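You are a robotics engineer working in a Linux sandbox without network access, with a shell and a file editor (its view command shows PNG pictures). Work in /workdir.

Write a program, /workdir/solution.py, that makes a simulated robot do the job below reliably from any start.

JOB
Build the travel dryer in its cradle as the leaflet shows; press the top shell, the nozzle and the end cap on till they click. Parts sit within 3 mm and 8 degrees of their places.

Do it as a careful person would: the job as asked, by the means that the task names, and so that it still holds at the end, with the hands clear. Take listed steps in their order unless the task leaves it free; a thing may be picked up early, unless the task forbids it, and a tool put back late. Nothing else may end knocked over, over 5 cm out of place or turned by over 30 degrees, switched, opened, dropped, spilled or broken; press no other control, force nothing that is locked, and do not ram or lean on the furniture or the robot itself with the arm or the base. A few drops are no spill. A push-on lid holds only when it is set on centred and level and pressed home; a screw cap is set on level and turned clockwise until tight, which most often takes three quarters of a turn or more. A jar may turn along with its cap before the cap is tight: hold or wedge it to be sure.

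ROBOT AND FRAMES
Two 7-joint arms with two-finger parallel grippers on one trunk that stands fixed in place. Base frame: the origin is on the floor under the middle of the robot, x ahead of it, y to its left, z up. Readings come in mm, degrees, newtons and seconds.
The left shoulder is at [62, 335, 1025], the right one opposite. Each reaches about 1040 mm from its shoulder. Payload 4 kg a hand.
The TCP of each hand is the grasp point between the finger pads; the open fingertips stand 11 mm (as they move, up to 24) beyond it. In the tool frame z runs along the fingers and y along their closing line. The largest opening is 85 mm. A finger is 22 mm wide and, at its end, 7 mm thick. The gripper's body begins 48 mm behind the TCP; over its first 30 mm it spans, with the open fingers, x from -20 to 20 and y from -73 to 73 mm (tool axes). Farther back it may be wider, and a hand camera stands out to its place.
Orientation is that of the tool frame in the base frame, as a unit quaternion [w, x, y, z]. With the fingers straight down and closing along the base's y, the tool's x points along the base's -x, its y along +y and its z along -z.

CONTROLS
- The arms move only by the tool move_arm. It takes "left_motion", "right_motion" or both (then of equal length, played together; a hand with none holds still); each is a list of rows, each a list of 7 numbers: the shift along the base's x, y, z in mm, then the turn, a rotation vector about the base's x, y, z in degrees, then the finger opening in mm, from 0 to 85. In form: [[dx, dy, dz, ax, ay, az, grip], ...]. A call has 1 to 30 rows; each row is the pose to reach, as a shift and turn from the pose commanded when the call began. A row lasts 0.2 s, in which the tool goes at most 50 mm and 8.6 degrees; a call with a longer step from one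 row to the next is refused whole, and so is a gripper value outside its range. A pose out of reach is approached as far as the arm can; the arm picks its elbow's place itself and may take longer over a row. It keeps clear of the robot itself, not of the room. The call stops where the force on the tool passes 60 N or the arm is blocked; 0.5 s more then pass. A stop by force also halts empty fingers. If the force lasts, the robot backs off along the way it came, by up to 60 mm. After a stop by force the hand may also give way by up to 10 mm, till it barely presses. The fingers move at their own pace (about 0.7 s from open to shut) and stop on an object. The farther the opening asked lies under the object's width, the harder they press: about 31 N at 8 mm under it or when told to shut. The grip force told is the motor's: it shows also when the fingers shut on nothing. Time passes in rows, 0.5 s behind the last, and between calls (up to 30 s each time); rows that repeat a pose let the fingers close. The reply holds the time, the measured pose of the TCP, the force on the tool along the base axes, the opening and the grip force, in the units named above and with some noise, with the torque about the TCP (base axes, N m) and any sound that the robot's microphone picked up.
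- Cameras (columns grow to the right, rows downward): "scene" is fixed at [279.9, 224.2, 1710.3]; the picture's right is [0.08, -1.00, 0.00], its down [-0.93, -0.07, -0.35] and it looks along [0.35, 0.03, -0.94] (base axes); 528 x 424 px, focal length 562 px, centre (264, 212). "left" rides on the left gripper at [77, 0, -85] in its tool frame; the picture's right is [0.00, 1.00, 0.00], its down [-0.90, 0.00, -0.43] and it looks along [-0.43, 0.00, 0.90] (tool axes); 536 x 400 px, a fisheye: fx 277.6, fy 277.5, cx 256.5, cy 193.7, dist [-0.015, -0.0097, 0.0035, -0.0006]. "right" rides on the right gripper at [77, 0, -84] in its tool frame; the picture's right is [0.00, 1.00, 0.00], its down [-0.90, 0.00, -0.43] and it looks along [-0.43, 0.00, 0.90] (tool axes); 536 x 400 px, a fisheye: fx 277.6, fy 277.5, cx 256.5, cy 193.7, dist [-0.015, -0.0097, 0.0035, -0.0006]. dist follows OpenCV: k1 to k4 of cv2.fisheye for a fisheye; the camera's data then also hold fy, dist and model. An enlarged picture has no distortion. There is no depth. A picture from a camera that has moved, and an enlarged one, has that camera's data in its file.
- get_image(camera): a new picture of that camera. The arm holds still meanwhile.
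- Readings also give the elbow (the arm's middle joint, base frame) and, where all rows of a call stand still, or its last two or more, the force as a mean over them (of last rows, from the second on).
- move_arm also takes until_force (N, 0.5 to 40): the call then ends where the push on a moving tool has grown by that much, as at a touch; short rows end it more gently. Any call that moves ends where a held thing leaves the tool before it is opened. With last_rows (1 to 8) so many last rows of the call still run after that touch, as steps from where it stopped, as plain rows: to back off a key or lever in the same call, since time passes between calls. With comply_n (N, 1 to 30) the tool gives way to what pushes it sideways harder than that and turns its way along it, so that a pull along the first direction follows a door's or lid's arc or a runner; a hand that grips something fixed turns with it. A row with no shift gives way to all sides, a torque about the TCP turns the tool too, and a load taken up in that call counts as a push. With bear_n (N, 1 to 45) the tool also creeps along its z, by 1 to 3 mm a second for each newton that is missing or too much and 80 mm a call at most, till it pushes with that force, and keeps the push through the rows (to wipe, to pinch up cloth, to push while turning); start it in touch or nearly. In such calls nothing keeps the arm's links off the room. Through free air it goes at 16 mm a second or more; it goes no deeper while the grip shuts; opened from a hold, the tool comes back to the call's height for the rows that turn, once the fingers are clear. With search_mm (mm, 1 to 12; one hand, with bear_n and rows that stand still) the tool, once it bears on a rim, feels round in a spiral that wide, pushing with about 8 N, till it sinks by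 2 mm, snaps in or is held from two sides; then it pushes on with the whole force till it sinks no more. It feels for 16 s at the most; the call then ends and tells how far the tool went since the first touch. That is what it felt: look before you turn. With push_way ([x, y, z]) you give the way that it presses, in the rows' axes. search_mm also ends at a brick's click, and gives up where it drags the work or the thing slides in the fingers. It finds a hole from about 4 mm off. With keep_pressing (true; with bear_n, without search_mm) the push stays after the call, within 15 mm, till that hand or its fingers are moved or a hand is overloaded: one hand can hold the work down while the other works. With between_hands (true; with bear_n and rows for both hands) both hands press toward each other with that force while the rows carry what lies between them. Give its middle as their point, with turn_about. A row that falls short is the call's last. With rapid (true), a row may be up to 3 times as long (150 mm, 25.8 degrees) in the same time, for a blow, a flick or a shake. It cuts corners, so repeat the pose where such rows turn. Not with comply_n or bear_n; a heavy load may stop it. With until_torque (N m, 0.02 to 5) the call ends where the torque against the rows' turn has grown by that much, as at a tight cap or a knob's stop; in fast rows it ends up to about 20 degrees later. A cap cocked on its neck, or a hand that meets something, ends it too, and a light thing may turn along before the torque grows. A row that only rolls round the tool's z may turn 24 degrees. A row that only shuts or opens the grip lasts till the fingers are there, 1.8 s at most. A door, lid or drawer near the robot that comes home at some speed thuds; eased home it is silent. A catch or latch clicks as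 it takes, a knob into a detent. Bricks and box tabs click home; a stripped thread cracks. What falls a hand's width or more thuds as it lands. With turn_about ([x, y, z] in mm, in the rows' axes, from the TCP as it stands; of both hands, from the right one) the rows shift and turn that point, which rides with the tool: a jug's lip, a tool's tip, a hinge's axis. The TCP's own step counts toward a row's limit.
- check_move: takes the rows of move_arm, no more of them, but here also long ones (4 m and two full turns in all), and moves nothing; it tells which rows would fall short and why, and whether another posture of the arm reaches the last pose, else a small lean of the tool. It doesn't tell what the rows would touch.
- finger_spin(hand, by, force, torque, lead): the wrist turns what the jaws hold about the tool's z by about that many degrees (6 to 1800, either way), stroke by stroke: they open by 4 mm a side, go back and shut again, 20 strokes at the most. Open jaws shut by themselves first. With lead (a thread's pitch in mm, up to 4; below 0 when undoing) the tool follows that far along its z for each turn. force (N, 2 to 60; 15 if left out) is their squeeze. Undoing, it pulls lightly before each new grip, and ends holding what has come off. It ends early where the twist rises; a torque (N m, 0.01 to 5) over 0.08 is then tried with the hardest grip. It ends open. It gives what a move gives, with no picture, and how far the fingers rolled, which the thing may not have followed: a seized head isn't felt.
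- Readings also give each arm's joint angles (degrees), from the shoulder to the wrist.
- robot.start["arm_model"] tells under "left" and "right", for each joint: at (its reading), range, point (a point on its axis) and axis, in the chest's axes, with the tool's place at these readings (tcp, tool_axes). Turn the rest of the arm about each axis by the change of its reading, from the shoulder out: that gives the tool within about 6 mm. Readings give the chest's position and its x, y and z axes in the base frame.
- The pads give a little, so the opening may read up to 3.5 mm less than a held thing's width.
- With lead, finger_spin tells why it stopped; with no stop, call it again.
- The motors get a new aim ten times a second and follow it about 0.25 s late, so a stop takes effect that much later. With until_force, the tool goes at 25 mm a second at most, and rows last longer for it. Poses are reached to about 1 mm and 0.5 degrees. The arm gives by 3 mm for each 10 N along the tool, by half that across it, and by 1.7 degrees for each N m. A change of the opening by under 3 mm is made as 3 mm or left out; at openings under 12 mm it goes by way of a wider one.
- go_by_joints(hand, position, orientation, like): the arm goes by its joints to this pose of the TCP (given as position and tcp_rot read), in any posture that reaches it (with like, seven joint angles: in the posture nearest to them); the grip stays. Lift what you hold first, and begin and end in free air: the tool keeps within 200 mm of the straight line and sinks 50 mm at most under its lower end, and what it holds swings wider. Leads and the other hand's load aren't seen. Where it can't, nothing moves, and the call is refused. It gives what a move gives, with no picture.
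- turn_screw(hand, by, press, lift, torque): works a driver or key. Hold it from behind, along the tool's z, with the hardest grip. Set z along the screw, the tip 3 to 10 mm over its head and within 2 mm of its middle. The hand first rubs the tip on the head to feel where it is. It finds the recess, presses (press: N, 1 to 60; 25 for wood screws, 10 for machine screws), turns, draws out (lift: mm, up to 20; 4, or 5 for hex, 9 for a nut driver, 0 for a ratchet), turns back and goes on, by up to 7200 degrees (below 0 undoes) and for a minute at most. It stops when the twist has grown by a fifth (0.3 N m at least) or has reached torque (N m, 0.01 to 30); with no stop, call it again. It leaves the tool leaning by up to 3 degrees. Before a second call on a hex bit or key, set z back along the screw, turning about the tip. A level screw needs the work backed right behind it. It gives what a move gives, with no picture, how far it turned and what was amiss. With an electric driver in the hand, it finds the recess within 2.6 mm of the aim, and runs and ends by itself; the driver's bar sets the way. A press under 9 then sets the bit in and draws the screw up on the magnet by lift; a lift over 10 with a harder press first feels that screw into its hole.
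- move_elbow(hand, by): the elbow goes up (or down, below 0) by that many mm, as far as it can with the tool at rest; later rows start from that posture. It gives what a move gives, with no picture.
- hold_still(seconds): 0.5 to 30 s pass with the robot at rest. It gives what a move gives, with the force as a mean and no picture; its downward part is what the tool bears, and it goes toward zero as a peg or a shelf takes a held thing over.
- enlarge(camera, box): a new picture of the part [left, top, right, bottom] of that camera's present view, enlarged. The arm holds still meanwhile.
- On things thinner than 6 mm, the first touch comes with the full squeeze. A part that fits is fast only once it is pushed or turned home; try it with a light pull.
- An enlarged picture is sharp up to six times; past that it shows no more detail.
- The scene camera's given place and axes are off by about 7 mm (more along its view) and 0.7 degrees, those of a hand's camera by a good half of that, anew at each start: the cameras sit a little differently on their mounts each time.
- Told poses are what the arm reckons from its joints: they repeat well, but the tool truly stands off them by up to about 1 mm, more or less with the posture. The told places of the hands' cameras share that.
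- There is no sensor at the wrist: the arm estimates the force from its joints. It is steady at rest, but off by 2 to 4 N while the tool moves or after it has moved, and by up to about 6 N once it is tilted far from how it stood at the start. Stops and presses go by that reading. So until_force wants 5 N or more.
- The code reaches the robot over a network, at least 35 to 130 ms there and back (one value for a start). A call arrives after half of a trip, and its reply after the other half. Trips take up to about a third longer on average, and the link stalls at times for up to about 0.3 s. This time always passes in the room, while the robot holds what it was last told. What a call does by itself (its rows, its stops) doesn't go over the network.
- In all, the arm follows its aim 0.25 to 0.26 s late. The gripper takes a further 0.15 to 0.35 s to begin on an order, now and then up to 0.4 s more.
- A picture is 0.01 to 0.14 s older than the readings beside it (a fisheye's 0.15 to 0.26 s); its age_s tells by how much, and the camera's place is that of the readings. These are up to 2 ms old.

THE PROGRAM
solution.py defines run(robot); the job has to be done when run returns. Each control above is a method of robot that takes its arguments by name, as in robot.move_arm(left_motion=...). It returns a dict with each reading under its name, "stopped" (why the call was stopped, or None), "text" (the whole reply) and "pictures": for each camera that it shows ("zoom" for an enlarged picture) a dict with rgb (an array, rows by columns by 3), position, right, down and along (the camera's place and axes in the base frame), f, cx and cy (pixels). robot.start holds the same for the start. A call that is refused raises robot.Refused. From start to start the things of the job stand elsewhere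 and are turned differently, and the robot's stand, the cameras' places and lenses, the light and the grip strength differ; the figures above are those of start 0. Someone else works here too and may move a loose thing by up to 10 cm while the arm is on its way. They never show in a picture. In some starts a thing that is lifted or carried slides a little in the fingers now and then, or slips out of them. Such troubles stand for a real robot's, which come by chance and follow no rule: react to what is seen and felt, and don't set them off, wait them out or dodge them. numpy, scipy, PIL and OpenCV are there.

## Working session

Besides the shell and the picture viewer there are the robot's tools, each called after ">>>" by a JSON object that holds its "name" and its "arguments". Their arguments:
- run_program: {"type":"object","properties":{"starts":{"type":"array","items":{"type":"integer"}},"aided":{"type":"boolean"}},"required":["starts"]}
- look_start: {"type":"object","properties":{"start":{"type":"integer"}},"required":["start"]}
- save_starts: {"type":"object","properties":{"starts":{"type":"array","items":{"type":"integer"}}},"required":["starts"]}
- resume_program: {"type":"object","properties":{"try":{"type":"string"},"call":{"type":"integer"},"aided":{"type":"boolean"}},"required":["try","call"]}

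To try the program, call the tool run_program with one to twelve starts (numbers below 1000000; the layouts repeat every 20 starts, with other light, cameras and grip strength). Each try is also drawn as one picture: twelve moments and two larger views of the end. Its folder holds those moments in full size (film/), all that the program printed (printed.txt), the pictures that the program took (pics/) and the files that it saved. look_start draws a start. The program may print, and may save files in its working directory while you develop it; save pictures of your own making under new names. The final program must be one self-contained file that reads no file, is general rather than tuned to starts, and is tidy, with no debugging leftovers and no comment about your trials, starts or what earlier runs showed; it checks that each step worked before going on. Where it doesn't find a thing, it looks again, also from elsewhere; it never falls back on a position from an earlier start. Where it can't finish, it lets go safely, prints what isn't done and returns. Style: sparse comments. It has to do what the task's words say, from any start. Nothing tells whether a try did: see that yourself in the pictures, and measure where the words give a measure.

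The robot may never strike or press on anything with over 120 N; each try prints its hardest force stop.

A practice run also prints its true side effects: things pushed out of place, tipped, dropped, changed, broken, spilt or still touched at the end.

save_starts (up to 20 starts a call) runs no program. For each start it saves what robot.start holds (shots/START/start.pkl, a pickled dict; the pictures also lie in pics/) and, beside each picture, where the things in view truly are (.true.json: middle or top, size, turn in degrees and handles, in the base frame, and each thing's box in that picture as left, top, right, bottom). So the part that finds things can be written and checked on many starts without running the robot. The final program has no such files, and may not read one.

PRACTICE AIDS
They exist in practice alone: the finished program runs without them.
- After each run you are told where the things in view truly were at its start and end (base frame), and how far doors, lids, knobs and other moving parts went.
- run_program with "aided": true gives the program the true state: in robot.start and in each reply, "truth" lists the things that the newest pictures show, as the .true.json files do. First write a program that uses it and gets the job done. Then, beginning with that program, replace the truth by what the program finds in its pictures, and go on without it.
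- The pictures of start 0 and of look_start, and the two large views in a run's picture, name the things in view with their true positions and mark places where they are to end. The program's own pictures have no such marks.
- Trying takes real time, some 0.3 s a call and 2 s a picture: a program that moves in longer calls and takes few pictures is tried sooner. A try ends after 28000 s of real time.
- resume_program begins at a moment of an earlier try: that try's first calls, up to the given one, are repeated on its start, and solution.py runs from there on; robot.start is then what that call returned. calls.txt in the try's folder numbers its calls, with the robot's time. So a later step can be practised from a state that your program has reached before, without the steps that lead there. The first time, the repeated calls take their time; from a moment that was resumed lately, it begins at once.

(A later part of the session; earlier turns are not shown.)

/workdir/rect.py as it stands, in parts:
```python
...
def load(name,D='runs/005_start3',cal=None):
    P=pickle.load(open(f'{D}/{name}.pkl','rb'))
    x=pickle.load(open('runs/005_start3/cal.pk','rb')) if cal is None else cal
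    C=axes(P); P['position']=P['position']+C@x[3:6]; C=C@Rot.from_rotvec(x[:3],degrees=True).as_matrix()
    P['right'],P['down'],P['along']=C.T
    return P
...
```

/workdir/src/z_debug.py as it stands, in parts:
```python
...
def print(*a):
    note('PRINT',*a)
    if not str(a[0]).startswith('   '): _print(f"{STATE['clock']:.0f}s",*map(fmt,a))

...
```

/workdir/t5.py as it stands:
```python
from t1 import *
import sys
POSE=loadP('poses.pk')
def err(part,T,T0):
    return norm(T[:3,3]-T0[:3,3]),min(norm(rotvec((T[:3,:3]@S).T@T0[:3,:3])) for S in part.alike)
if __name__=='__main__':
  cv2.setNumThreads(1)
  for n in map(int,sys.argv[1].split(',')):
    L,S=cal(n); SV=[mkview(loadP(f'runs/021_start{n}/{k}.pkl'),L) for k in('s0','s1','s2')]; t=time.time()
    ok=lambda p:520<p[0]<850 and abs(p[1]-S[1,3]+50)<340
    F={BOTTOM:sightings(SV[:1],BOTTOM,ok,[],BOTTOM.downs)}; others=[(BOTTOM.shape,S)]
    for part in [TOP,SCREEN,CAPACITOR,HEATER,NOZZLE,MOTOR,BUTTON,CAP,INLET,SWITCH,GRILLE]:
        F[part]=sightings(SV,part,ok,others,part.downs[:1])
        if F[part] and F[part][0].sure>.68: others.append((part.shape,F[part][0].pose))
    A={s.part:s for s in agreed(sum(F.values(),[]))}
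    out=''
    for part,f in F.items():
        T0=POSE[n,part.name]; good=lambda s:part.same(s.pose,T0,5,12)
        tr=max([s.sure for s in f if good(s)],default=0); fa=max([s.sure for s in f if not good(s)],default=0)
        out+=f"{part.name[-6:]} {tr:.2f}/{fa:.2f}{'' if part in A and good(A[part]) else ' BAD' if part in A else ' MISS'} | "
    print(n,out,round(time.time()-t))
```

```bash
cd /workdir && sed -n 301,560p src/e_job.py; cat src/z_debug.py; cat build.py; cat x3.py; cat dev.py; cat q.py
```

```text
            tries.append((arm.touch(aim), offset))
            note('short', tries[-1], (arm.tcp - hand)[:3, 3], arm.force) #D
            if tries[-1][0] < enough:
                return tries[-1][0]
            arm.go(shifted(arm.tcp, 4 * Z))
        aim = shifted(hand, [*min(tries)[1], -0.5])
        arm.go_exactly(shifted(aim, Z * (max(tries)[0] + 4)))
        return arm.touch(aim, 10)

    def put_down(self, part, held, T):
        arm, hand = self.arm, T @ inv(held)
        self.carry(part, held, shifted(T, 15 * Z))
        if part in (SCREEN, GRILLE):
            self.lower(hand, 2.5, [(0, 0), (0, 1.5), (0, -1.5), (0, 3), (0, -3)])
        arm.touch(shifted(hand, -(5 + part.raised) * Z))
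        self.let_go()
        self.bench.poses[part] = T

    def hover(self, part, held, offset):
        """Holds the part off its seat and measures both anew. Returns its pose in the tool frame."""
        bench, arm = self.bench, self.arm
        self.carry(part, held, bench.seat(part) @ pose(offset))
        view = arm.view(at(bench.shell, 0.5 * np.array(part.seat) + [-20, 0, 10]), 95)
        # It may have slid down between the pads, which doesn't show on the discs, seen edge on.
        if part not in (SCREEN, GRILLE):
            T, share = max((fit(part.shape, shifted(arm.tcp @ held, -mm * Z), [view], [0.3, 0.3, 2, 0, 0.7, 0], 1.5,
                                bench.things(), arm.tcp[:3, :3]) for mm in (0, 3.5, 7)), key=lambda found: found[1])
            slid = (arm.tcp @ held - T)[2, 3] - 0.4
            note(part, 'slid', slid, share) #D
            if 1.8 < slid < 10 and share > 0.6:
                held = inv(arm.tcp) @ shifted(arm.tcp @ held, -slid * Z)
        if part in INNARDS:
            bench.refit_shell(view, (part.shape, arm.tcp @ held))
        return held

    def insert(self, part, held):
        bench, arm = self.bench, self.arm
        held = self.hover(part, held, Z * (12 - part.points[:, 2].min() + 20 * part.big))
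        if self.lower(bench.seat(part) @ pose(-0.6 * X * part.big) @ inv(held), 2.6 + 0.6 * part.big) > 8:
            raise Mishap('it does not go into its place')
        self.let_go()
        view = arm.view(at(bench.shell, 0.5 * np.array(part.seat) + [-20, 0, 10]), 95)
        if part in INNARDS:
            bench.poses[part] = bench.seat(part)
            bench.refit_shell(view)
        if not bench.sits(part, view):
            raise Mishap('it does not sit in its place')

    def square_shells(self):
        """Pinches both shells at the mouth, the rear and the handle, which brings them flush."""
        arm = self.arm
        for x, y, width, heading in (0, -73.5, 46, -90), (0, 74.5, 51, -90), (-125.5, 14, 36, 0):
            hand = self.bench.shell @ hand_pose(np.r_[x, y, fingertip(width) - 6, heading, O])
            arm.grip = width + 2 * PLAY
            arm.travel(shifted(hand, 25 * Z), TABLE + 110)
            if arm.touch(hand) < 2:
                arm.set_grip(width - 4)
                note('pinch', arm.opening) #D
                arm.set_grip(width + PLAY)
        arm.go(lifted(arm.tcp, TABLE + 110), 25)

    def press_top(self):
        """Presses on the top shell with the closed fingertips. Returns whether it clicked."""
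        arm, before = self.arm, self.arm.clicks
        for x, y, z, force in (-42, 14, 14, 32), (0, 8, 30, 36), (-55, 14, 14, 44):
            hand = self.bench.shell @ hand_pose(np.r_[x, y, z + fingertip(0), 0, O])
            arm.grip = 0
            arm.travel(shifted(hand, 15 * Z), TABLE + 110)
            if arm.touch(shifted(hand, -3 * Z)) < 10:
                arm.play([np.zeros(6)] * 14, bear_n=force, comply_n=2)
            note('pressed', force, (arm.tcp - hand)[:3, 3], arm.force, arm.sounds) #D
            arm.go(shifted(hand, 30 * Z), 15)
            if arm.clicks > before:
                break
        return arm.clicks > before

    def close_shell(self):
        self.square_shells()
        if self.arm.clicks < 1 and not self.press_top():
            raise Mishap('it does not click')

    def ease_off(self, way):
        for _ in range(3):
            if abs(self.arm.force @ way) > 3:
                self.arm.play([np.r_[0.85 * (self.arm.force @ way) * way, O]] * 2)

    def gap(self, part, held):
        """How far the held end piece is from being home."""
        return (inv(self.bench.seat(part)) @ self.arm.tcp @ held)[1, 3] * np.sign(part.seat[1])

    def shove(self, part, held, way):
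        """Pushes the end piece along the barrel till it clicks or sticks. Returns whether it clicked."""
        arm, seat = self.arm, self.bench.seat(part)
        # The dryer rides up in its cradle and turns; the piece clicks only if it turns along and lies square.
        most, turn, rocking = (18, [-1.3, -1.5, 2.6], ROCKING) if part is NOZZLE else (24, [-0.6, 0, 0.3], ROCKING / 2)
        rocking = iter([0] + list(rocking))
        for _ in range(60):
            push, gap, heard = -arm.force @ way, self.gap(part, held), len(arm.sounds)
            pitch = next(rocking, None) if push > most - 2 else 0
            if gap < -8 or push > 10 and gap > 6.5 or pitch is None:
                break
            aim = np.array(turn) * (np.clip((push - 3) / 12, 0, 1) if part is NOZZLE else 1) + pitch * X
            step = seat[:3, :3] @ np.clip(aim - rotvec(inv(seat) @ arm.tcp @ held), -1.5, 1.5)
            arm.play([np.r_[way * 3.5 * (push < most), step + yaw * Z] for yaw in ((0, 1.5, 1.5, 0, -1.5, -1.5, 0) if pitch else [0])])
            note(part, 'push', self.gap(part, held), arm.force, rotvec(inv(seat) @ arm.tcp @ held), pitch, arm.sounds) #D
            if 'snap' in arm.sounds[heard:] and self.gap(part, held) < 1.5:
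                return True
        return False

    def holds(self, part, held, way):
        """Pulls lightly at the end piece. If it isn't fast, this draws it off the barrel."""
        arm = self.arm
        for _ in range(16):
            gap = self.gap(part, held)
            if gap > 17 or gap < 3 and arm.force @ way > 6.5:
                break
            arm.play([np.r_[-3 * way, O]])
            note(part, 'pull', self.gap(part, held), arm.force, arm.sounds) #D
        self.ease_off(way)
        return self.gap(part, held) < 3

    def push_home(self, part, held):
        """Pushes the end piece home and lets go of it if it stays there."""
        arm, way = self.arm, -np.sign(part.seat[1]) * self.bench.shell[:3, 1]
        clicked = self.shove(part, held, way)
        self.ease_off(way)
        if not (clicked and arm.clicks > CLICKING.index(part)) and not self.holds(part, held, way):
            return False
        self.let_go()
        self.bench.poses[part] = self.bench.seat(part)
        return True

    def push_on(self, part, held):
        """Slides the nozzle or the end cap onto the barrel till it clicks."""
        bench, arm = self.bench, self.arm
        out, entered = np.sign(part.seat[1]) * Y, 0
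        held = self.hover(part, held, 24 * out)
        for dx, dz in (0, 0), (0, 1.3), (0, -1.3), (1.3, 0), (-1.3, 0), (1.2, 1.8), (-1.2, 1.8), (1.2, -1.8), (-1.2, -1.8):
            def off(mm):
                return bench.seat(part) @ pose(mm * out + [dx, 0, dz], rot(-X * (part is CAP))) @ inv(held)

            arm.go(off(18))
            arm.go(off(17))
            arm.go(off(5), 3, np.inf)
            note(part, 'enter', dx, dz, self.gap(part, held), arm.force) #D
            if self.gap(part, held) > (9.8 if part is NOZZLE else 7.5):
                self.ease_off(bench.shell[:3, 1])
            elif self.push_home(part, held):
                return
            elif (entered := entered + 1) == 3:
                break
        arm.go(off(24))
        raise Mishap('it does not click onto the barrel')

    def push_again(self, part):
        """Grips an end piece that is on the barrel and pushes it home."""
        bench, arm = self.bench, self.arm
        grasp = next(g for g in seating_grasps(part) if g.hand[1, 0] * part.seat[1] > 0)
        along = (inv(bench.seat(part)) @ bench.poses[part])[1, 3]
        held = self.take(part, Plan(grasp, bench.seat(part) @ pose(along * Y), None))
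        self.taken_from = part, bench.homes[part], bench.homes[part] @ inv(held)
        if not self.push_home(part, held):
            self.push_on(part, held)

    def secure(self):
        """Sees to it that all the parts which have clicked are still fast; one may pop out as the next goes on."""
        clicked = [part for part in CLICKING if part in self.done]
        if self.arm.clicks < len(clicked):
            self.press_top()
        if self.arm.clicks < len(clicked) and self.rechecks < 2:
            self.rechecks += 1
            self.done = [part for part in self.done if part not in (NOZZLE, CAP)]

    def review(self):
        """Looks whether the parts that were seated still are."""
        bench = self.bench
        view = self.arm.look(at(bench.shell, [-45, 0, 0]), 125, 115)
        bench.refit_shell(view)
        self.done, self.doubtful = [part for part in self.done if bench.sits(part, view)], False

    def recover(self):
        """Puts back what the hand still holds, and brings the hand clear."""
        arm = self.arm
        if self.taken_from is not None:
            part, T, hand = self.taken_from
            self.last_seen[part] = arm.tcp[:3, 3]
            if arm.opening > arm.grip + 3:
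                arm.travel(shifted(hand, 15 * Z), TABLE + 125, 30)
                arm.touch(hand)
                self.let_go()
                self.bench.poses[part] = T
        self.taken_from = None
        arm.go(backed(arm.tcp, 20), 25, 10)
        arm.go(lifted(arm.tcp, TABLE + 125), 25, 25)

    def advance(self, part):
        """Takes the next step with this part. Returns whether it is in its place then."""
        bench = self.bench
        if part is TOP and self.arm.clicks > 0:
            bench.poses[part] = bench.seat(part)
            self.close_shell()
            return True
        if part in (NOZZLE, CAP) and bench.seated(part, 11, 12):
            self.push_again(part)
            return True
        plan = self.approach(part)
        if plan is None:
            self.drag(part)
            return False
        held = self.take(part, plan)
        if plan.end is not None:
            self.put_down(part, held, plan.end)
            return False
        if part in (NOZZLE, CAP):
            self.push_on(part, held)
        else:
            self.insert(part, held)
        if part is TOP:
            self.close_shell()
        return True

    def run(self):
        bench, troubled, steps = self.bench, False, Counter()
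        self.arm.park_other()
        bench.find_shell()
        bench.survey()
        while todo := [part for part in PARTS if part not in self.done]:
            part = todo[0]
            steps[part] += 1
            if steps[part] > 14:
                raise LookupError(f'the {part.name} will not go into its place')
            try:
                if troubled:
                    troubled = False
                    self.recover()
                if part is TOP and self.doubtful and TOP in bench.poses and bench.laid_out(TOP):
                    self.review()
                elif self.advance(part):
                    self.done.append(part)
                    self.secure()
            except Mishap as mishap:
                print(f'{part.name}: {mishap}; trying again')
                troubled = self.doubtful = True


def run(robot):
    job = Job(robot)
    try:
        job.run()
    except (Mishap, LookupError, robot.Refused) as reason:
        print(f'Giving up: {reason}. Not done:', ', '.join(part.name for part in PARTS if part not in job.done))
    for _ in range(3):
        with suppress(Mishap, robot.Refused):
            job.recover()
            break

import pickle, time, os
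cv2.setNumThreads(1)
STATE={'n':0,'clock':0,'truth':{}}
LOG=open('log.txt','w',buffering=1)
def fmt(a):
    if isinstance(a,Part): return a.name
    if isinstance(a,np.ndarray) and a.shape==(4,4): return 'T'+fmt(a[:3,3])+fmt(rotvec(a))
    if isinstance(a,(np.ndarray,list,tuple)): return '['+' '.join(fmt(x) for x in a)+']'
    if isinstance(a,(float,np.floating)): return f'{a:.2f}' if abs(a)<1 else f'{a:.1f}'
    return str(a)
def note(*a):
    LOG.write(f"{STATE['clock']:.0f}s c{getattr(STATE['job'].arm.robot,'n',0) if 'job' in STATE and hasattr(STATE['job'],'arm') else 0} p{STATE['n']} "+' '.join(map(fmt,a))+'\n')
def trace(arm,rows,options,reply):
    STATE['clock']=reply['clock']
    if reply['stopped'] and 'until_force' not in options or 'heard' in reply['text'] or 'search_mm' in options:
        note('  !',reply['stopped'],reply['text'].partition('heard')[2][:40],arm.stance[:4],arm.opening, reply['text'][-250:].replace('\n',' ') if 'search_mm' in options else '')
def keep(arm,reply):
    STATE['n']+=1
    P=dict(reply['pictures']['zoom']); P['tool']=(arm.tcp[:3,3],arm.tcp[:3,:3]); P['w']=arm.opening; P['truth']=reply.get('truth'); P['lens']=(arm.lens.mount,arm.lens.mat)
    b=STATE['job'].bench; P['shell']=b.shell; P['poses']={p.name:T for p,T in b.poses.items()}
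    P['rgb']=cv2.imencode('.png',P['rgb'])[1]
    pickle.dump(P,open(f"v{STATE['n']}.pkl",'wb'))
_init=Job.__init__
def init(self,robot):
    STATE['job']=self; _init(self,robot)
Job.__init__=init
_print=print
def print(*a):
    note('PRINT',*a)
    if not str(a[0]).startswith('   '): _print(f"{STATE['clock']:.0f}s",*map(fmt,a))

class Counting:
    def __init__(s,r): s._r=r; s.start=r.start; s.Refused=r.Refused; s.n=0
    def __getattr__(s,k):
        def f(**kw):
            out=getattr(s._r,k)(**kw); s.n+=1
            if out.get('truth'): STATE['truth'].update({t['name']:t for t in out['truth']})
            return out
        return f
_run=run
def run(robot): _run(Counting(robot))
def truth(job,*names):
    r=job.arm.robot.get_image(camera='scene')
    return ' | '.join(f"{t['name'][:6]} {[int(x) for x in t['centre']]} {int(t['yaw'])} {t['tilt']}" for t in r['truth'] if any(n in t['name'] for n in names))
def resumed(robot,run,k):
    P=pickle.load(open(f'/workdir/runs/{run}/v{k}.pkl','rb')); S=pickle.load(open(f"/workdir/shots/{int(run.split('start')[1])%20}/start.pkl",'rb'))
    robot=Counting(robot); now=robot.start if 'left_position' in robot.start else robot.hold_still(seconds=.5); robot.start=S
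    job=Job(robot); job.arm.read(now); job.arm.lens=Lens(*P['lens']); BY={p.name:p for p in PARTS}; job.arm.sounds.clear()
    job.bench.shell=P['shell']; job.bench.poses={BY[n]:T for n,T in P['poses'].items()}; job.arm.grip=job.arm.opening
    return job
def truth_of(part):
    t=STATE['truth'].get({'nozzle':'slim nozzle'}.get(part.name,part.name))
    return '' if t is None else f"TRUE {[int(x) for x in t['centre']]} {int(t['yaw'])} {t['tilt']}"
import sys,glob
dev=len(sys.argv)>1
s=''.join(open(f).read() for f in sorted(glob.glob('/workdir/src/[a-e]_*.py')))
if dev:
    s+=open('/workdir/src/z_debug.py').read()
    for x in sys.argv[2:]: s+=open(x).read()
else: s=''.join(l for l in s.splitlines(True) if not l.rstrip().endswith('#D'))
compile(s,'solution.py','exec'); open('/workdir/solution.py','w').write(s); print(s.count('\n'),'lines')

def run(robot):
    job=resumed(robot,'041_start5',52); job.arm.sounds.append('snap'); job.arm.grip=0
    job.bench.poses[TOP]=job.bench.seat(TOP); job.bench.homes={p:job.bench.poses[p] for p in (NOZZLE,CAP)}
    job.bench.spots=lambda part:[]
    sh0=job.shove
    def sh(part,held,way):
        if not sh0(part,held@pose(R=rot(OFF)),way): raise KeyError
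        return True
    job.shove=sh
    with suppress(KeyError): job.advance(NOZZLE)
    note(truth(job,'fan m','nozzle','bottom'))
OFF=[2.5,0,1.5]
import glob,pickle,os
for f in sorted(glob.glob('/workdir/src/[a-e]_*.py')): exec(compile(open(f).read(),f,'exec'))
from mont import mont
np.set_printoptions(precision=2,suppress=True,linewidth=200)
BY={p.name:p for p in PARTS+[BOTTOM]}; SHAPES={k:p.shape for k,p in BY.items()}
NAME={'slim nozzle':'nozzle'}
def loadP(path):
    P=pickle.load(open(path,'rb'))
    if isinstance(P,dict) and 'lens' in P: P['rgb']=cv2.imdecode(P['rgb'],1)
    return P
def V(run,k):
    P=loadP(glob.glob(f'/workdir/runs/{run:03d}_*')[0]+f'/v{k}.pkl' if isinstance(run,int) else f'/workdir/runs/{run}/v{k}.pkl'); v=mkview(P,Lens(*P['lens'])); v.P=P; v.shell=P['shell']; v.poses={BY[n]:T for n,T in P['poses'].items()}; return v
def note(*a): pass
def mkview(P,mount):
    return View(P,pose(*P['tool']),min(85,P['w']),mount)
def mount0(P):
    C=np.stack([P[k] for k in('right','down','along')],1); return pose(C.T@(P['position']-P['tool'][0]))
def draw(view,shape,T,others=(),im=None,up=1,crop=False):
    if im is None:
        im=(255*(view.rgb[...,::-1]/255)**.7).astype(np.uint8); im=cv2.resize(im,None,fx=up,fy=up,interpolation=cv2.INTER_CUBIC)
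    p,al,ac,tr,st=view.edges(shape,T,others); ol=tr>.5
    uv=(view.project(p)+.5)*up-.5
    for q,o in zip(uv,ol): cv2.circle(im,(int(q[0]*16),int(q[1]*16)),14,(0,255,0) if o else (255,0,255),-1,cv2.LINE_AA,4)
    if crop and len(uv):
        c=(uv.min(0)+uv.max(0))/2; r=np.ptp(uv,axis=0).max()*.62; im=cv2.resize(cv2.getRectSubPix(im,(int(2*r),int(2*r)),tuple(c.tolist())),(crop,crop),interpolation=cv2.INTER_AREA)
    return im
def truth_pose(t):
    n=NAME.get(t['name'],t['name']); c=np.array(t['centre']); y=t['yaw']
    if n=='bottom shell': return pose(c+[53,0,14.6])
    R=rot(Z*{'heater':y+180,'fan motor':y+112.5}.get(n,0 if n in('nozzle','end cap','mouth grille','intake screen') else y+90))
    P=np.vstack([s.points for s in SHAPES[n]]); return pose(c-R@((P.min(0)+P.max(0))/2),R)

def lens0(P):
    L=Lens(mount0(P)); v=mkview(P,L)
    g=np.stack(np.meshgrid(np.arange(560,820,4.),np.arange(100,500,4.),[740.],indexing='ij'),-1)[:,:,0]
    c=v.sample(v.rgb,g).reshape(-1,3); L.mat=np.median(c[c[:,2]>c[:,0]*.95],0); return L
def cal(n):
    M,m,T=pickle.load(open(f'runs/021_start{n}/cal.pk','rb')); return Lens(M,m),T
def lens3():
    Ps=[loadP(f) for f in sorted(glob.glob('/workdir/runs/005_start3/f*.pkl'))]
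    m=np.mean([mount0(P)[:3,3] for P in Ps],0); x=loadP('/workdir/runs/005_start3/cal.pk')
    L=Lens(pose(m)@pose(x[3:6],rot(x[:3]))); L.mat=np.array([113.,128,130]); return L
def truth_of(part): return ''
import sys
exec(open('dev.py').read())
run=sys.argv[1]; ks=[int(k) for k in sys.argv[2].split(',')]
ims=[]
for k in ks:
    v=V(run,k); im=(255*(v.rgb[...,::-1]/255)**.7).astype(np.uint8)
    if len(sys.argv)>3:
        c=np.array([float(x) for x in sys.argv[3].split(',')]); p=at(v.shell,c[:3]); q=v.project(p); r=int(c[3]*v.f/norm(p-v.camera[:3,3]))
        im=cv2.getRectSubPix(im,(2*r,2*r),tuple(q.tolist()))
    im=cv2.resize(im,(500,500*im.shape[0]//im.shape[1]),interpolation=cv2.INTER_CUBIC); cv2.putText(im,str(k),(5,20),0,.7,(0,255,0),2); ims.append(im)
    print(k,[(t['name'][:6],t['centre'],t['yaw'],t['tilt']) for t in (v.P['truth'] or []) if len(sys.argv)>4 and any(n in t['name'] for n in sys.argv[4].split(','))])
ims=[cv2.resize(i,(500,500)) for i in ims]
while len(ims)%3: ims.append(ims[0]*0)
cv2.imwrite('v/q.png',np.vstack([np.hstack(ims[i:i+3]) for i in range(0,len(ims),3)]))
```

```bash
cd /workdir && ls runs | tail -30; cat runs/050_*/log.txt | cut -c1-170 | tail -60
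```

```text
034_start0
035_start0
036_start0
037_start0
038_start0
038_start19
039_start0
039_start19
040_start0
041_start19
041_start21
041_start22
041_start24
041_start26
041_start27
041_start28
041_start3
041_start31
041_start34
041_start36
041_start5
042_start5
043_start5
044_start5
045_start5
046_start5
047_start5
048_start5
049_start5
050_start5
0s c1 p0 nozzle take [597.7 524.9 780.7 -90.0 -0.22 0.79 0.00] put [742.9 322.0 800.1 -90.3 0.00 -0.00 0.00] 52 True
420s c5 p1 nozzle glance [0.95 0.57 0.55] T[596.4 524.8 765.7][1.1 -0.25 -0.32]
420s c6 p1 nozzle take [596.4 524.8 780.8 -90.3 0.00 -0.00 0.00] put [742.9 322.0 800.1 -90.3 0.00 -0.00 0.00] 52 True
428s c11 p1 nozzle grip 52.5 [-0.05 -0.20 -0.14]
428s c12 p2 nozzle in hand 0.91 [0.85 0.01 0.00]
434s c16 p3 nozzle slid 0.25 0.89
438s c19 p3 nozzle enter 0 0 8.8 [2.3 -7.7 -1.1]
439s c20 p3 nozzle push 7.3 [2.1 -9.6 -1.0] [0.63 -0.57 0.47] 0 [snap]
440s c21 p3 nozzle push 4.7 [2.4 -9.2 -0.20] [-0.83 -0.85 1.6] 0 [snap]
440s c22 p3 nozzle push 3.7 [3.7 -11.8 -0.10] [-1.1 -0.94 1.3] 0 [snap]
441s c23 p3 nozzle push 2.5 [3.4 -14.2 -0.30] [-0.83 -1.0 1.9] 0 [snap]
442s c24 p3 nozzle push 0.31 [6.0 -15.7 -1.4] [-1.5 -1.8 2.2] 0 [snap]
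443s c25 p3 nozzle push -0.91 [6.7 -17.6 -1.2] [-1.4 -1.7 2.7] 0 [snap]
444s c26 p3 nozzle push -2.8 [6.7 -19.5 -0.70] [-1.4 -1.5 3.0] 0 [snap]
445s c27 p3 nozzle push -2.7 [7.1 -19.6 -1.5] [-2.1 -1.1 2.3] -0.69 [snap]
447s c28 p3 nozzle push -2.9 [7.4 -18.7 0.40] [-2.5 -1.6 2.5] -1.4 [snap]
449s c29 p3 nozzle push -2.9 [7.8 -17.1 1.9] [-3.3 -1.3 2.6] -2.1 [snap]
451s c30 p3   ! None : snap [746.3 329.0 804.0 -89.1] 52.5 
451s c30 p3 nozzle push -4.9 [7.4 -19.1 1.0] [-4.3 -1.6 2.7] -2.8 [snap snap]
456s c35 p3 slim n [743, 307, 787] -89 86 | bottom [690, 393, 771] -90 0
```

```bash
cd /workdir && for r in 041_start5 041_start3; do echo == $r; grep -E "nozzle (push|pull|enter)|snap|pop" runs/$r/log.txt | cut -c1-130 | head -70; done; nproc
```

```text
== 041_start5
412s c293 p52   ! None : snap [700.6 406.9 823.3 -0.34] 0.00 
412s c293 p52 pressed 32 [-0.70 0.23 -0.23] [-0.80 -1.1 30.7] [snap]
436s c312 p55 nozzle enter 0 0 8.7 [1.5 -6.3 -0.50]
437s c313 p55 nozzle push 7.6 [1.4 -8.8 -0.70] [-0.57 -0.08 0.25] [snap]
438s c314 p55 nozzle push 4.0 [2.4 -8.9 -1.2] [-0.40 -0.24 0.90] [snap]
439s c315 p55 nozzle push 3.6 [3.0 -11.5 0.20] [-0.49 -0.33 1.4] [snap]
439s c316 p55 nozzle push 2.7 [3.4 -14.2 -0.20] [-0.65 -0.33 2.2] [snap]
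440s c317 p55 nozzle push 1.4 [4.8 -16.4 0.10] [-1.2 -0.41 2.2] [snap]
441s c318 p55 nozzle push -2.2 [4.4 -15.3 2.6] [-0.89 -0.89 3.0] [snap]
442s c319 p55 nozzle push -3.1 [5.6 -18.0 1.6] [-1.1 -0.89 2.8] [snap]
442s c320 p55 nozzle push -3.4 [4.5 -20.9 2.7] [-1.3 -0.98 2.8] [snap]
443s c321 p55 nozzle push -3.9 [5.6 -24.5 2.4] [-1.6 -1.1 3.0] [snap]
444s c322 p55 nozzle push -4.2 [5.5 -24.7 2.0] [-0.16 -0.97 3.0] [snap]
445s c323 p55 nozzle push -4.2 [6.6 -25.3 2.0] [-0.24 -0.89 2.5] [snap]
446s c324 p55 nozzle push -4.2 [7.1 -25.3 2.0] [-1.5 -0.65 2.2] [snap]
446s c325 p55 nozzle push -4.2 [7.0 -25.1 2.0] [-1.8 -0.81 2.8] [snap]
447s c326 p55 nozzle push -4.4 [8.3 -25.1 1.0] [-0.24 -0.89 3.2] [snap]
448s c327 p55 nozzle push -4.3 [8.5 -25.8 0.50] [0.00 -0.81 2.5] [snap]
448s c328 p55 nozzle push -4.1 [7.4 -25.5 1.8] [-1.5 -0.73 2.2] [snap]
450s c329 p55 nozzle push -4.5 [9.1 -24.0 1.5] [-1.5 -0.81 3.1] [snap]
450s c330 p55 nozzle push -4.6 [9.4 -24.5 1.5] [-0.16 -0.97 3.3] [snap]
451s c331 p55 nozzle push -4.2 [8.8 -25.2 0.90] [0.00 -0.81 2.4] [snap]
452s c332 p55 nozzle push -4.1 [5.7 -24.2 0.90] [-1.6 -0.65 2.3] [snap]
454s c335 p55 nozzle pull 0.31 [3.0 0.70 -1.4] [snap]
455s c336 p55 nozzle pull 2.4 [1.4 2.3 -1.2] [snap]
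456s c337 p55 nozzle pull 4.4 [0.80 4.1 -0.40] [snap]
457s c338 p55 nozzle pull 5.3 [0.50 6.1 -0.70] [snap]
457s c339 p55 nozzle pull 7.1 [0.20 6.8 -0.70] [snap]
458s c340 p55 nozzle pull 15.9 [-0.30 -0.10 0.50] [snap]
459s c341 p55 nozzle pull 20.1 [0.00 0.50 0.50] [snap]
463s c344 p55 nozzle enter 0 1.3 8.6 [2.6 -6.0 -0.80]
464s c345 p55 nozzle push 4.7 [3.3 -7.0 -1.5] [-0.65 -0.16 0.42] [snap]
464s c346 p55 nozzle push 4.4 [3.9 -9.0 -0.40] [-0.73 -0.08 0.74] [snap]
465s c347 p55 nozzle push 3.4 [4.4 -11.2 -0.40] [-0.89 -0.25 1.5] [snap]
466s c348 p55 nozzle push 1.9 [5.2 -13.5 0.30] [-1.2 -0.41 2.2] [snap]
467s c349 p55 nozzle push 0.87 [6.2 -15.8 -0.40] [-1.3 -0.49 2.5] [snap]
468s c350 p55 nozzle push -2.4 [8.3 -15.2 0.90] [-1.4 -0.57 3.2] [snap]
468s c351 p55 nozzle push -3.5 [7.4 -18.1 1.1] [-1.6 -0.65 2.8] [snap]
469s c352 p55 nozzle push -3.8 [6.7 -21.1 1.2] [-1.8 -0.81 2.8] [snap]
470s c353 p55 nozzle push -4.2 [7.6 -20.0 2.3] [-1.7 -1.1 3.3] [snap]
471s c354 p55 nozzle push -4.6 [7.6 -23.7 1.5] [-1.9 -1.1 3.6] [snap]
471s c355 p55 nozzle push -4.6 [9.2 -24.0 0.60] [-1.9 -1.1 3.4] [snap]
472s c356 p55 nozzle push -4.8 [7.0 -23.8 2.8] [-2.9 -0.98 3.2] [snap]
473s c357 p55 nozzle push -5.1 [9.3 -22.9 2.2] [-3.2 -0.90 3.4] [snap]
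474s c358 p55 nozzle push -5.2 [11.3 -23.5 2.3] [-2.1 -0.98 3.7] [snap]
474s c359 p55 nozzle push -4.8 [10.3 -24.4 2.1] [-1.8 -0.98 3.3] [snap]
475s c360 p55 nozzle push -4.7 [8.5 -23.6 2.7] [-2.8 -0.90 3.1] [snap]
476s c361 p55 nozzle push -4.9 [8.9 -22.7 2.4] [-3.1 -0.82 3.6] [snap]
477s c362 p55 nozzle push -5.1 [9.5 -22.6 1.6] [-1.9 -0.98 3.7] [snap]
478s c363 p55 nozzle push -4.9 [8.4 -23.1 1.1] [-1.6 -0.98 3.5] [snap]
478s c364 p55 nozzle push -4.6 [6.6 -23.9 1.2] [-2.9 -0.82 3.2] [snap]
481s c367 p55 nozzle pull 0.66 [2.7 -0.90 -0.40] [snap]
482s c368 p55 nozzle pull 2.4 [2.4 1.9 0.00] [snap]
483s c369 p55 nozzle pull 4.3 [1.2 3.9 0.30] [snap]
483s c370 p55 nozzle pull 4.4 [1.4 5.9 -0.60] [snap]
484s c371 p55 nozzle pull 15.8 [-0.90 -1.1 -0.20] [snap]
485s c372 p55 nozzle pull 16.2 [-0.10 -0.30 -1.1] [snap]
486s c373 p55 nozzle pull 19.4 [0.40 0.00 -0.50] [snap]
489s c376 p55 nozzle enter 0 -1.3 8.5 [0.90 -7.4 -0.90]
490s c377 p55 nozzle push 7.6 [1.0 -9.7 0.00] [-0.65 -0.00 0.42] [snap]
491s c378 p55 nozzle push 4.4 [1.0 -10.0 -0.30] [-0.57 -0.08 0.90] [snap]
492s c379 p55 nozzle push 3.9 [2.8 -12.6 0.00] [-0.89 -0.25 1.4] [snap]
492s c380 p55 nozzle push 3.0 [2.4 -14.8 -0.40] [-0.73 -0.24 2.0] [snap]
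493s c381 p55 nozzle push 2.2 [3.4 -17.7 0.20] [-1.4 -0.25 2.7] [snap]
494s c382 p55 nozzle push -0.31 [5.3 -18.2 0.70] [-1.4 -0.41 2.8] [snap]
495s c383 p55 nozzle push -1.0 [4.6 -21.0 1.9] [-1.4 -0.57 2.5] [snap]
496s c384 p55 nozzle push -2.8 [4.7 -22.3 2.5] [-1.4 -0.89 2.4] [snap]
497s c385 p55 nozzle push -3.8 [5.7 -20.9 2.8] [-1.5 -1.3 3.2] [snap]
498s c386 p55 nozzle push -4.2 [5.5 -23.7 3.3] [-1.6 -1.5 3.4] [snap]
498s c387 p55 nozzle push -4.3 [5.3 -24.3 2.8] [-1.6 -1.3 3.1] [snap]
== 041_start3
414s c269 p53   ! None : snap [702.3 306.4 823.4 -0.34] 0.00 
414s c269 p53 pressed 32 [0.24 -0.38 -0.13] [-1.0 -2.0 32.7] [snap]
439s c290 p56 nozzle enter 0 0 8.0 [3.7 -4.7 2.0]
440s c291 p56 nozzle push 7.3 [4.2 -6.6 3.5] [-0.40 -0.08 -0.29] [snap]
441s c292 p56 nozzle push 3.5 [4.4 -6.8 0.90] [-0.81 -0.16 0.12] [snap]
442s c293 p56 nozzle push 2.6 [6.7 -9.3 1.0] [-0.89 -0.24 0.68] [snap]
442s c294 p56 nozzle push 1.1 [6.9 -10.8 1.6] [-0.73 -0.41 1.6] [snap]
443s c295 p56 nozzle push 0.44 [7.3 -13.5 2.3] [-1.2 -0.73 1.7] [snap]
444s c296 p56   ! None : snap [747.3 226.3 804.9 -87.7] 52.5 
444s c296 p56 nozzle push -3.5 [8.3 -13.0 2.9] [-1.1 -0.65 2.4] [snap snap]
474s c320 p59 end cap push 2.1 [1.2 -1.0 1.0] [-0.89 0.08 0.28] [snap snap]
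475s c321 p59 end cap push 1.3 [0.00 1.7 1.3] [-0.89 -0.41 -0.04] [snap snap]
475s c322 p59 end cap push 1.0 [0.50 4.5 0.50] [-0.65 -0.32 0.12] [snap snap]
476s c323 p59 end cap push 0.68 [-0.30 8.6 0.40] [-0.32 -0.16 0.28] [snap snap]
477s c324 p59 end cap push 0.52 [0.70 11.4 0.20] [-0.16 -0.32 0.52] [snap snap]
478s c325 p59 end cap push 0.37 [-0.40 13.7 0.30] [-0.41 -0.08 0.60] [snap snap]
478s c326 p59   ! None : snap [744.0 366.3 799.0 90.3] 57.2 
478s c326 p59 end cap push -0.24 [2.0 17.6 -0.50] [0.00 -0.16 0.44] [snap snap snap]
2
```

```bash
cd /workdir && cat > tt.py <<'E'
import sys,pickle
run=sys.argv[1]; names=sys.argv[3].split(',')
a,b=map(int,sys.argv[2].split('-'))
for k in range(a,b+1):
    try: P=pickle.load(open(f'runs/{run}/v{k}.pkl','rb'))
    except Exception: continue
    print(k,' | '.join(f"{t['name'][:6]} {[round(x,1) for x in t['centre']]} {t['yaw']} {t['tilt']}" for t in (P['truth'] or []) if any(n in t['name'] for n in names)))
E
python3 tt.py 041_start5 49-62 top,bottom,nozzle,fan; python3 tt.py 050_start5 1-4 top,bottom,nozzle,fan; ls runs/050_start5; cat runs/050_start5/printed.txt; ls runs/041_start5 | head -20
```

```text
49 fan mo [743.0, 419.0, 786.0] -62.0 90 | top sh [734.0, 195.0, 763.0] -92.0 0 | slim n [596.0, 510.0, 766.0] 90.0 90 | new fa [668.0, 47.0, 752.0] -90.0 0 | bottom [690.0, 393.0, 771.0] -90.0 0
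50 fan mo [743.0, 419.0, 786.0] -62.0 90 | top sh [734.0, 195.0, 763.0] -92.0 0 | slim n [596.0, 510.0, 766.0] 90.0 90 | new fa [668.0, 47.0, 752.0] -90.0 0 | bottom [690.0, 393.0, 771.0] -90.0 0
51 fan mo [743.0, 419.0, 786.0] -62.0 90 | top sh [691.0, 393.0, 835.0] -89.0 1 | slim n [596.0, 510.0, 766.0] 90.0 90 | bottom [690.0, 393.0, 771.0] -90.0 0 | new fa [668.0, 47.0, 752.0] -90.0 0
52 fan mo [743.0, 419.0, 786.0] -65.0 90 | top sh [690.0, 392.0, 802.0] -90.0 0 | slim n [596.0, 510.0, 766.0] 90.0 90 | bottom [690.0, 393.0, 771.0] -90.0 0 | new fa [668.0, 47.0, 752.0] -90.0 0
53 fan mo [743.0, 419.0, 786.0] -99.0 90 | top sh [690.0, 392.0, 801.0] -90.0 0 | slim n [596.0, 510.0, 766.0] 90.0 90 | bottom [690.0, 392.0, 771.0] -90.0 0
54 fan mo [743.0, 419.0, 786.0] -99.0 90 | top sh [690.0, 392.0, 801.0] -90.0 0 | slim n [596.0, 510.0, 766.0] 133.0 90 | bottom [690.0, 392.0, 771.0] -90.0 0
55 fan mo [743.0, 419.0, 786.0] -99.0 90 | top sh [690.0, 392.0, 801.0] -90.0 0 | slim n [742.0, 284.0, 785.0] 99.0 91 | bottom [690.0, 392.0, 771.0] -90.0 0 | new fa [668.0, 47.0, 752.0] -90.0 0
56 fan mo [743.0, 422.0, 785.0] -90.0 76 | top sh [690.0, 393.0, 801.0] -90.0 0 | slim n [596.0, 509.0, 766.0] 34.0 90 | bottom [690.0, 392.0, 771.0] -90.0 0
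57 fan mo [743.0, 422.0, 785.0] -90.0 76 | top sh [690.0, 393.0, 801.0] -90.0 0 | slim n [596.0, 509.0, 766.0] 11.0 90 | bottom [690.0, 392.0, 771.0] -90.0 0
58 fan mo [743.0, 422.0, 785.0] -90.0 76 | top sh [690.0, 393.0, 801.0] -90.0 0 | slim n [743.0, 283.0, 788.0] 20.0 92 | bottom [690.0, 392.0, 771.0] -90.0 0 | new fa [668.0, 47.0, 752.0] -90.0 0
59 fan mo [743.0, 423.0, 785.0] -89.0 76 | top sh [690.0, 393.0, 801.0] -90.0 0 | slim n [744.0, 306.0, 786.0] 24.0 92 | bottom [690.0, 393.0, 771.0] -90.0 0
60 fan mo [743.0, 423.0, 785.0] -89.0 76 | top sh [690.0, 393.0, 801.0] -90.0 0 | slim n [744.0, 306.0, 786.0] 24.0 92 | bottom [690.0, 393.0, 771.0] -90.0 0
61 fan mo [743.0, 423.0, 785.0] -89.0 76 | top sh [690.0, 393.0, 801.0] -90.0 0 | slim n [744.0, 306.0, 786.0] 24.0 92 | bottom [690.0, 393.0, 771.0] -90.0 0
1 top sh [690.0, 392.0, 801.0] -90.0 0 | slim n [596.0, 510.0, 766.0] 90.0 90 | bottom [690.0, 392.0, 771.0] -90.0 0
2 top sh [690.0, 392.0, 801.0] -90.0 0 | slim n [596.0, 509.0, 766.0] 37.0 90 | bottom [690.0, 392.0, 771.0] -90.0 0
3 top sh [690.0, 392.0, 801.0] -90.0 0 | slim n [743.0, 284.0, 785.0] 66.0 91 | bottom [690.0, 392.0, 771.0] -90.0 0 | new fa [668.0, 47.0, 752.0] -90.0 0
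calls.txt
film
film.png
log.txt
pics
printed.txt
solution.py
v1.pkl
v2.pkl
v3.pkl
calls.txt
film
film.png
log.txt
pics
printed.txt
solution.py
v1.pkl
v10.pkl
v11.pkl
v12.pkl
v13.pkl
v14.pkl
v15.pkl
v16.pkl
v17.pkl
v18.pkl
v19.pkl
v2.pkl
v20.pkl
```

```bash
cd /workdir && grep -nE "top shell|PRINT|drag" runs/041_start31/log.txt | cut -c1-220 | head -50; cat t9.py
```

```text
2:21s c10 p4 top shell survey 0.85 T[740.1 159.6 748.4][-1.1 -9.5 85.3]
33:90s c54 p13 PRINT    check: left hand would fall short: row 7, 8 (row 7: joint 7 at its end (1 is at the shoulder); short by 9.0 mm and 64.0 degrees; another posture of the arm reaches the last pose)
98:275s c208 p40 top shell examine [726.9 133.5 770.0] [0.81 0.52 0.44] T[738.5 158.9 747.2][-1.7 -7.0 85.3] TRUE [733, 107, 761] -4 6
99:275s c209 p40 top shell take [718.0 106.8 768.6 85.4 3.2 -5.8 0.00] put [691.1 306.6 811.4 -0.17 0.00 -0.00 0.00] 36 True
100:282s c212 p41 top shell glance [0.79 0.56] T[737.5 160.6 745.4][-1.6 -6.3 86.0]
101:282s c213 p41 top shell drag [724.9 134.9 784.1 0.00 0.00 -0.00 0.00] [-37.6 -13.7 0.00]
102:306s c224 p43 top shell examine [687.3 121.2 770.0] [0.83 0.45] T[724.1 157.0 739.1][-0.53 0.52 82.2] TRUE [717, 106, 755] -8 0
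103:306s c225 p43 top shell take [703.2 107.7 765.9 82.2 -0.68 0.04 0.00] put [691.1 306.6 811.4 -0.17 0.00 -0.00 0.00] 36 True
104:314s c228 p44 top shell glance [0.80 0.55] T[724.0 158.7 739.5][0.60 -1.0 82.3]
105:314s c229 p44 top shell take [703.0 108.6 764.7 82.3 1.0 -0.33 0.00] put [691.1 306.6 811.4 -0.17 0.00 -0.00 0.00] 36 True
106:321s c233 p44 PRINT top shell: the fingers met something on their way down; trying again
117:334s c242 p47 top shell take [703.0 108.6 764.7 82.3 1.0 -0.33 0.00] put [691.5 307.1 811.4 -0.05 0.00 -0.00 0.00] 36 True
118:344s c245 p48 top shell glance [0.79 0.52] T[723.9 158.3 740.3][0.56 -1.0 82.4]
119:344s c246 p48 top shell take [703.0 108.2 765.5 82.4 1.0 -0.37 0.00] put [691.5 307.1 811.4 -0.05 0.00 -0.00 0.00] 36 True
120:351s c250 p48 PRINT top shell: the fingers met something on their way down; trying again
131:364s c259 p51 top shell take [703.0 108.2 765.5 82.4 1.0 -0.37 0.00] put [691.6 307.2 811.4 0.01 0.00 -0.00 0.00] 36 True
132:377s c262 p52 top shell glance [0.80 0.54] T[724.0 158.5 740.3][0.56 -0.90 82.3]
133:377s c263 p52 top shell take [703.1 108.5 765.5 82.3 0.93 -0.28 0.00] put [691.6 307.2 811.4 0.01 0.00 -0.00 0.00] 36 True
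134:383s c266 p52 PRINT top shell: the fingers met something on their way down; trying again
145:396s c275 p55 top shell take [703.1 108.5 765.5 82.3 0.93 -0.28 0.00] put [691.5 307.1 811.4 -0.01 0.00 -0.00 0.00] 36 True
146:409s c278 p56 top shell glance [0.77 0.56] T[724.2 158.4 740.3][0.66 -0.82 82.3]
147:409s c279 p56 top shell take [703.2 108.3 765.6 82.3 0.95 -0.16 0.00] put [691.5 307.1 811.4 -0.01 0.00 -0.00 0.00] 36 True
148:416s c283 p56 PRINT top shell: the fingers met something on their way down; trying again
159:429s c292 p59 top shell take [703.2 108.3 765.6 82.3 0.95 -0.16 0.00] put [691.5 307.0 811.4 0.01 0.00 -0.00 0.00] 36 True
160:441s c295 p60 top shell glance [0.70 0.57] T[723.2 158.5 736.4][0.63 -0.49 82.3]
161:453s c300 p62 top shell examine [710.3 134.1 770.0] [0.83 0.61] T[724.0 159.4 740.0][0.34 -1.2 82.1] TRUE [717, 106, 755] -8 0
162:453s c301 p62 top shell take [702.7 109.4 765.1 82.1 0.97 -0.64 0.00] put [691.5 307.0 811.4 0.01 0.00 -0.00 0.00] 36 True
163:461s c304 p63 top shell glance [0.81 0.54] T[724.1 158.6 740.0][0.55 -0.78 82.3]
164:461s c305 p63 top shell take [703.1 108.5 765.4 82.3 0.85 -0.21 0.00] put [691.5 307.0 811.4 0.01 0.00 -0.00 0.00] 36 True
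165:468s c309 p63 PRINT top shell: the fingers met something on their way down; trying again
176:481s c318 p66 top shell take [703.1 108.5 765.4 82.3 0.85 -0.21 0.00] put [691.6 307.2 811.4 0.04 0.00 -0.00 0.00] 36 True
177:490s c321 p67 top shell glance [0.80 0.55] T[722.8 158.4 737.6][0.64 -0.86 82.3]
178:503s c326 p69 top shell examine [709.8 134.0 770.0] [0.84 0.61] T[724.0 159.2 740.2][0.30 -1.2 82.1] TRUE [717, 106, 755] -8 0
179:503s c327 p69 top shell take [702.7 109.2 765.3 82.1 0.95 -0.68 0.00] put [691.6 307.2 811.4 0.04 0.00 -0.00 0.00] 36 True
180:510s c330 p70 top shell glance [0.80 0.56] T[724.3 158.5 738.6][0.59 -0.94 82.3]
181:510s c331 p70 top shell take [703.4 108.4 763.8 82.3 0.97 -0.29 0.00] put [691.6 307.2 811.4 0.04 0.00 -0.00 0.00] 36 True
182:518s c335 p70 PRINT top shell: the fingers met something on their way down; trying again
193:530s c344 p73 top shell take [703.4 108.4 763.8 82.3 0.97 -0.29 0.00] put [691.6 307.5 811.4 0.07 0.00 -0.00 0.00] 36 True
194:541s c347 p74 top shell glance [0.79 0.54] T[724.1 158.5 740.1][0.50 -0.98 82.4]
195:541s c348 p74 top shell take [703.2 108.4 765.3 82.4 0.94 -0.37 0.00] put [691.6 307.5 811.4 0.07 0.00 -0.00 0.00] 36 True
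196:546s c350 p74 PRINT top shell: the fingers met something on their way down; trying again
197:546s c350 p74 PRINT Giving up: the top shell will not go into its place. Not done: top shell, nozzle, end cap
from t5 import *
for n in (0,1,5,8,11,14,18,19):
    L,S=cal(n); b=Bench(None); b.shell=S; b.poses={p:POSE[n,p.name] for p in PARTS}; b.views=[mkview(loadP(f'runs/021_start{n}/{k}.pkl'),L) for k in('s0','s1','s2')]
    out=''; t=time.time()
    for part in PARTS:
        T=b.poses[part]; d=seating_plans(part,T,b.seat(part),b.obstacles(part))
        if d: out+=f'{part.name[-5:]} {min(c for c,_ in d):.1f} | '
        else:
            sp=b.spots(part); m=next(moving_plans(part,T,b.seat(part),b.obstacles(part),sp,T),None)
            out+=f'{part.name[-5:]} MOVE {len(sp)} '+(f'w{m.grasp.width} {stance(m.start@m.grasp.hand).round()} {stance(m.end@m.grasp.hand).round()}' if m else 'NONE')+' | '
        b.poses[part]=b.seat(part)
    print(n,out.replace('. ',' ').replace('  ',' '),round(time.time()-t))
```

```bash
cd /workdir && python3 q.py 041_start31 39,40,41,42,43,44 && grep -E "top shell" runs/041_start19/log.txt | cut -c1-200
```

```text
39 []
40 []
41 []
42 []
43 []
44 []
22s c12 p5 top shell survey 0.79 T[654.8 84.4 746.5][0.90 -7.4 174.9]
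264s c206 p38 top shell take [702.7 64.1 771.5 -185.2 4.3 -5.6 0.00] put [693.4 307.3 812.3 -0.07 0.01 6.0 -0.00] 36 True
273s c211 p39 top shell glance [0.70 0.40] T[651.7 85.8 745.2][0.90 -8.1 175.4]
273s c215 p39 top shell take [702.7 65.6 767.8 -184.4 5.3 0.38 -0.00] put [703.6 78.9 770.6 -180.0 0.00 -0.00 0.00] 36 False
282s c219 p39 top shell grip 36.0 [-0.64 -0.05 -0.16]
288s c228 p39 top shell take [703.6 78.9 766.1 -180.0 0.00 -0.00 0.00] put [703.5 63.9 766.1 -180.0 0.00 -0.00 0.00] 36 False
291s c231 p40 top shell glance [0.75 0.41] T[652.0 94.3 745.0][-0.54 -6.5 179.3]
291s c235 p40 top shell take [703.7 78.2 766.7 -180.5 4.2 -0.36 0.00] put [703.6 93.9 768.4 -180.0 0.00 -0.00 0.00] 36 False
300s c240 p40 top shell grip 36.0 [0.10 0.19 -0.39]
307s c246 p40 top shell take [703.6 93.9 772.1 -180.0 0.00 -0.00 0.00] put [690.6 307.3 811.4 -0.07 0.00 -0.00 0.00] 36 True
309s c249 p41 top shell glance [0.73 0.38] T[651.1 107.3 748.6][8.5 -1.6 179.4]
309s c250 p41 top shell take [702.0 92.6 765.9 -0.46 0.98 -2.1 0.00] put [700.6 78.9 768.3 -0.00 -0.00 -7.5 0.00] 36 False
320s c255 p42 top shell glance [0.82] T[652.3 108.0 747.2][6.3 -0.46 179.6]
320s c256 p42 top shell take [705.9 93.7 769.6 -180.2 0.30 4.0 -0.00] put [690.6 307.3 811.4 -0.07 0.00 -0.00 0.00] 36 True
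330s c261 p43 top shell glance [0.73 0.39] T[652.0 107.7 749.1][8.6 -1.1 179.4]
330s c264 p43 top shell take [702.9 93.1 766.3 -180.5 0.64 -2.0 0.00] put [685.6 78.9 768.3 -180.0 -0.00 -7.5 0.00] 36 False
338s c267 p43 top shell grip 36.0 [-0.01 -0.35 0.43]
345s c274 p43 top shell take [688.6 78.9 772.1 -180.0 0.00 -0.00 0.00] put [690.6 307.3 811.4 -0.07 0.00 -0.00 0.00] 36 True
350s c278 p44 top shell glance [0.74 0.43 0.29] T[636.0 91.2 744.6][0.46 6.1 -179.4]
350s c279 p44 top shell take [687.9 75.9 770.0 -179.5 3.9 -0.28 0.00] put [690.6 307.3 811.4 -0.07 0.00 -0.00 0.00] 36 True
359s c284 p44 top shell grip 36.0 [0.04 0.04 -0.68]
359s c285 p45 top shell in hand 0.49 [-1.7 -0.32 -0.00]
367s c289 p46 top shell slid -1.5 0.66
372s c294 p47 top shell sits 0.73 [0.16 -0.54 1.4] [-0.46 -0.79 -0.29] TRUE [690, 293, 802] -91 0
```

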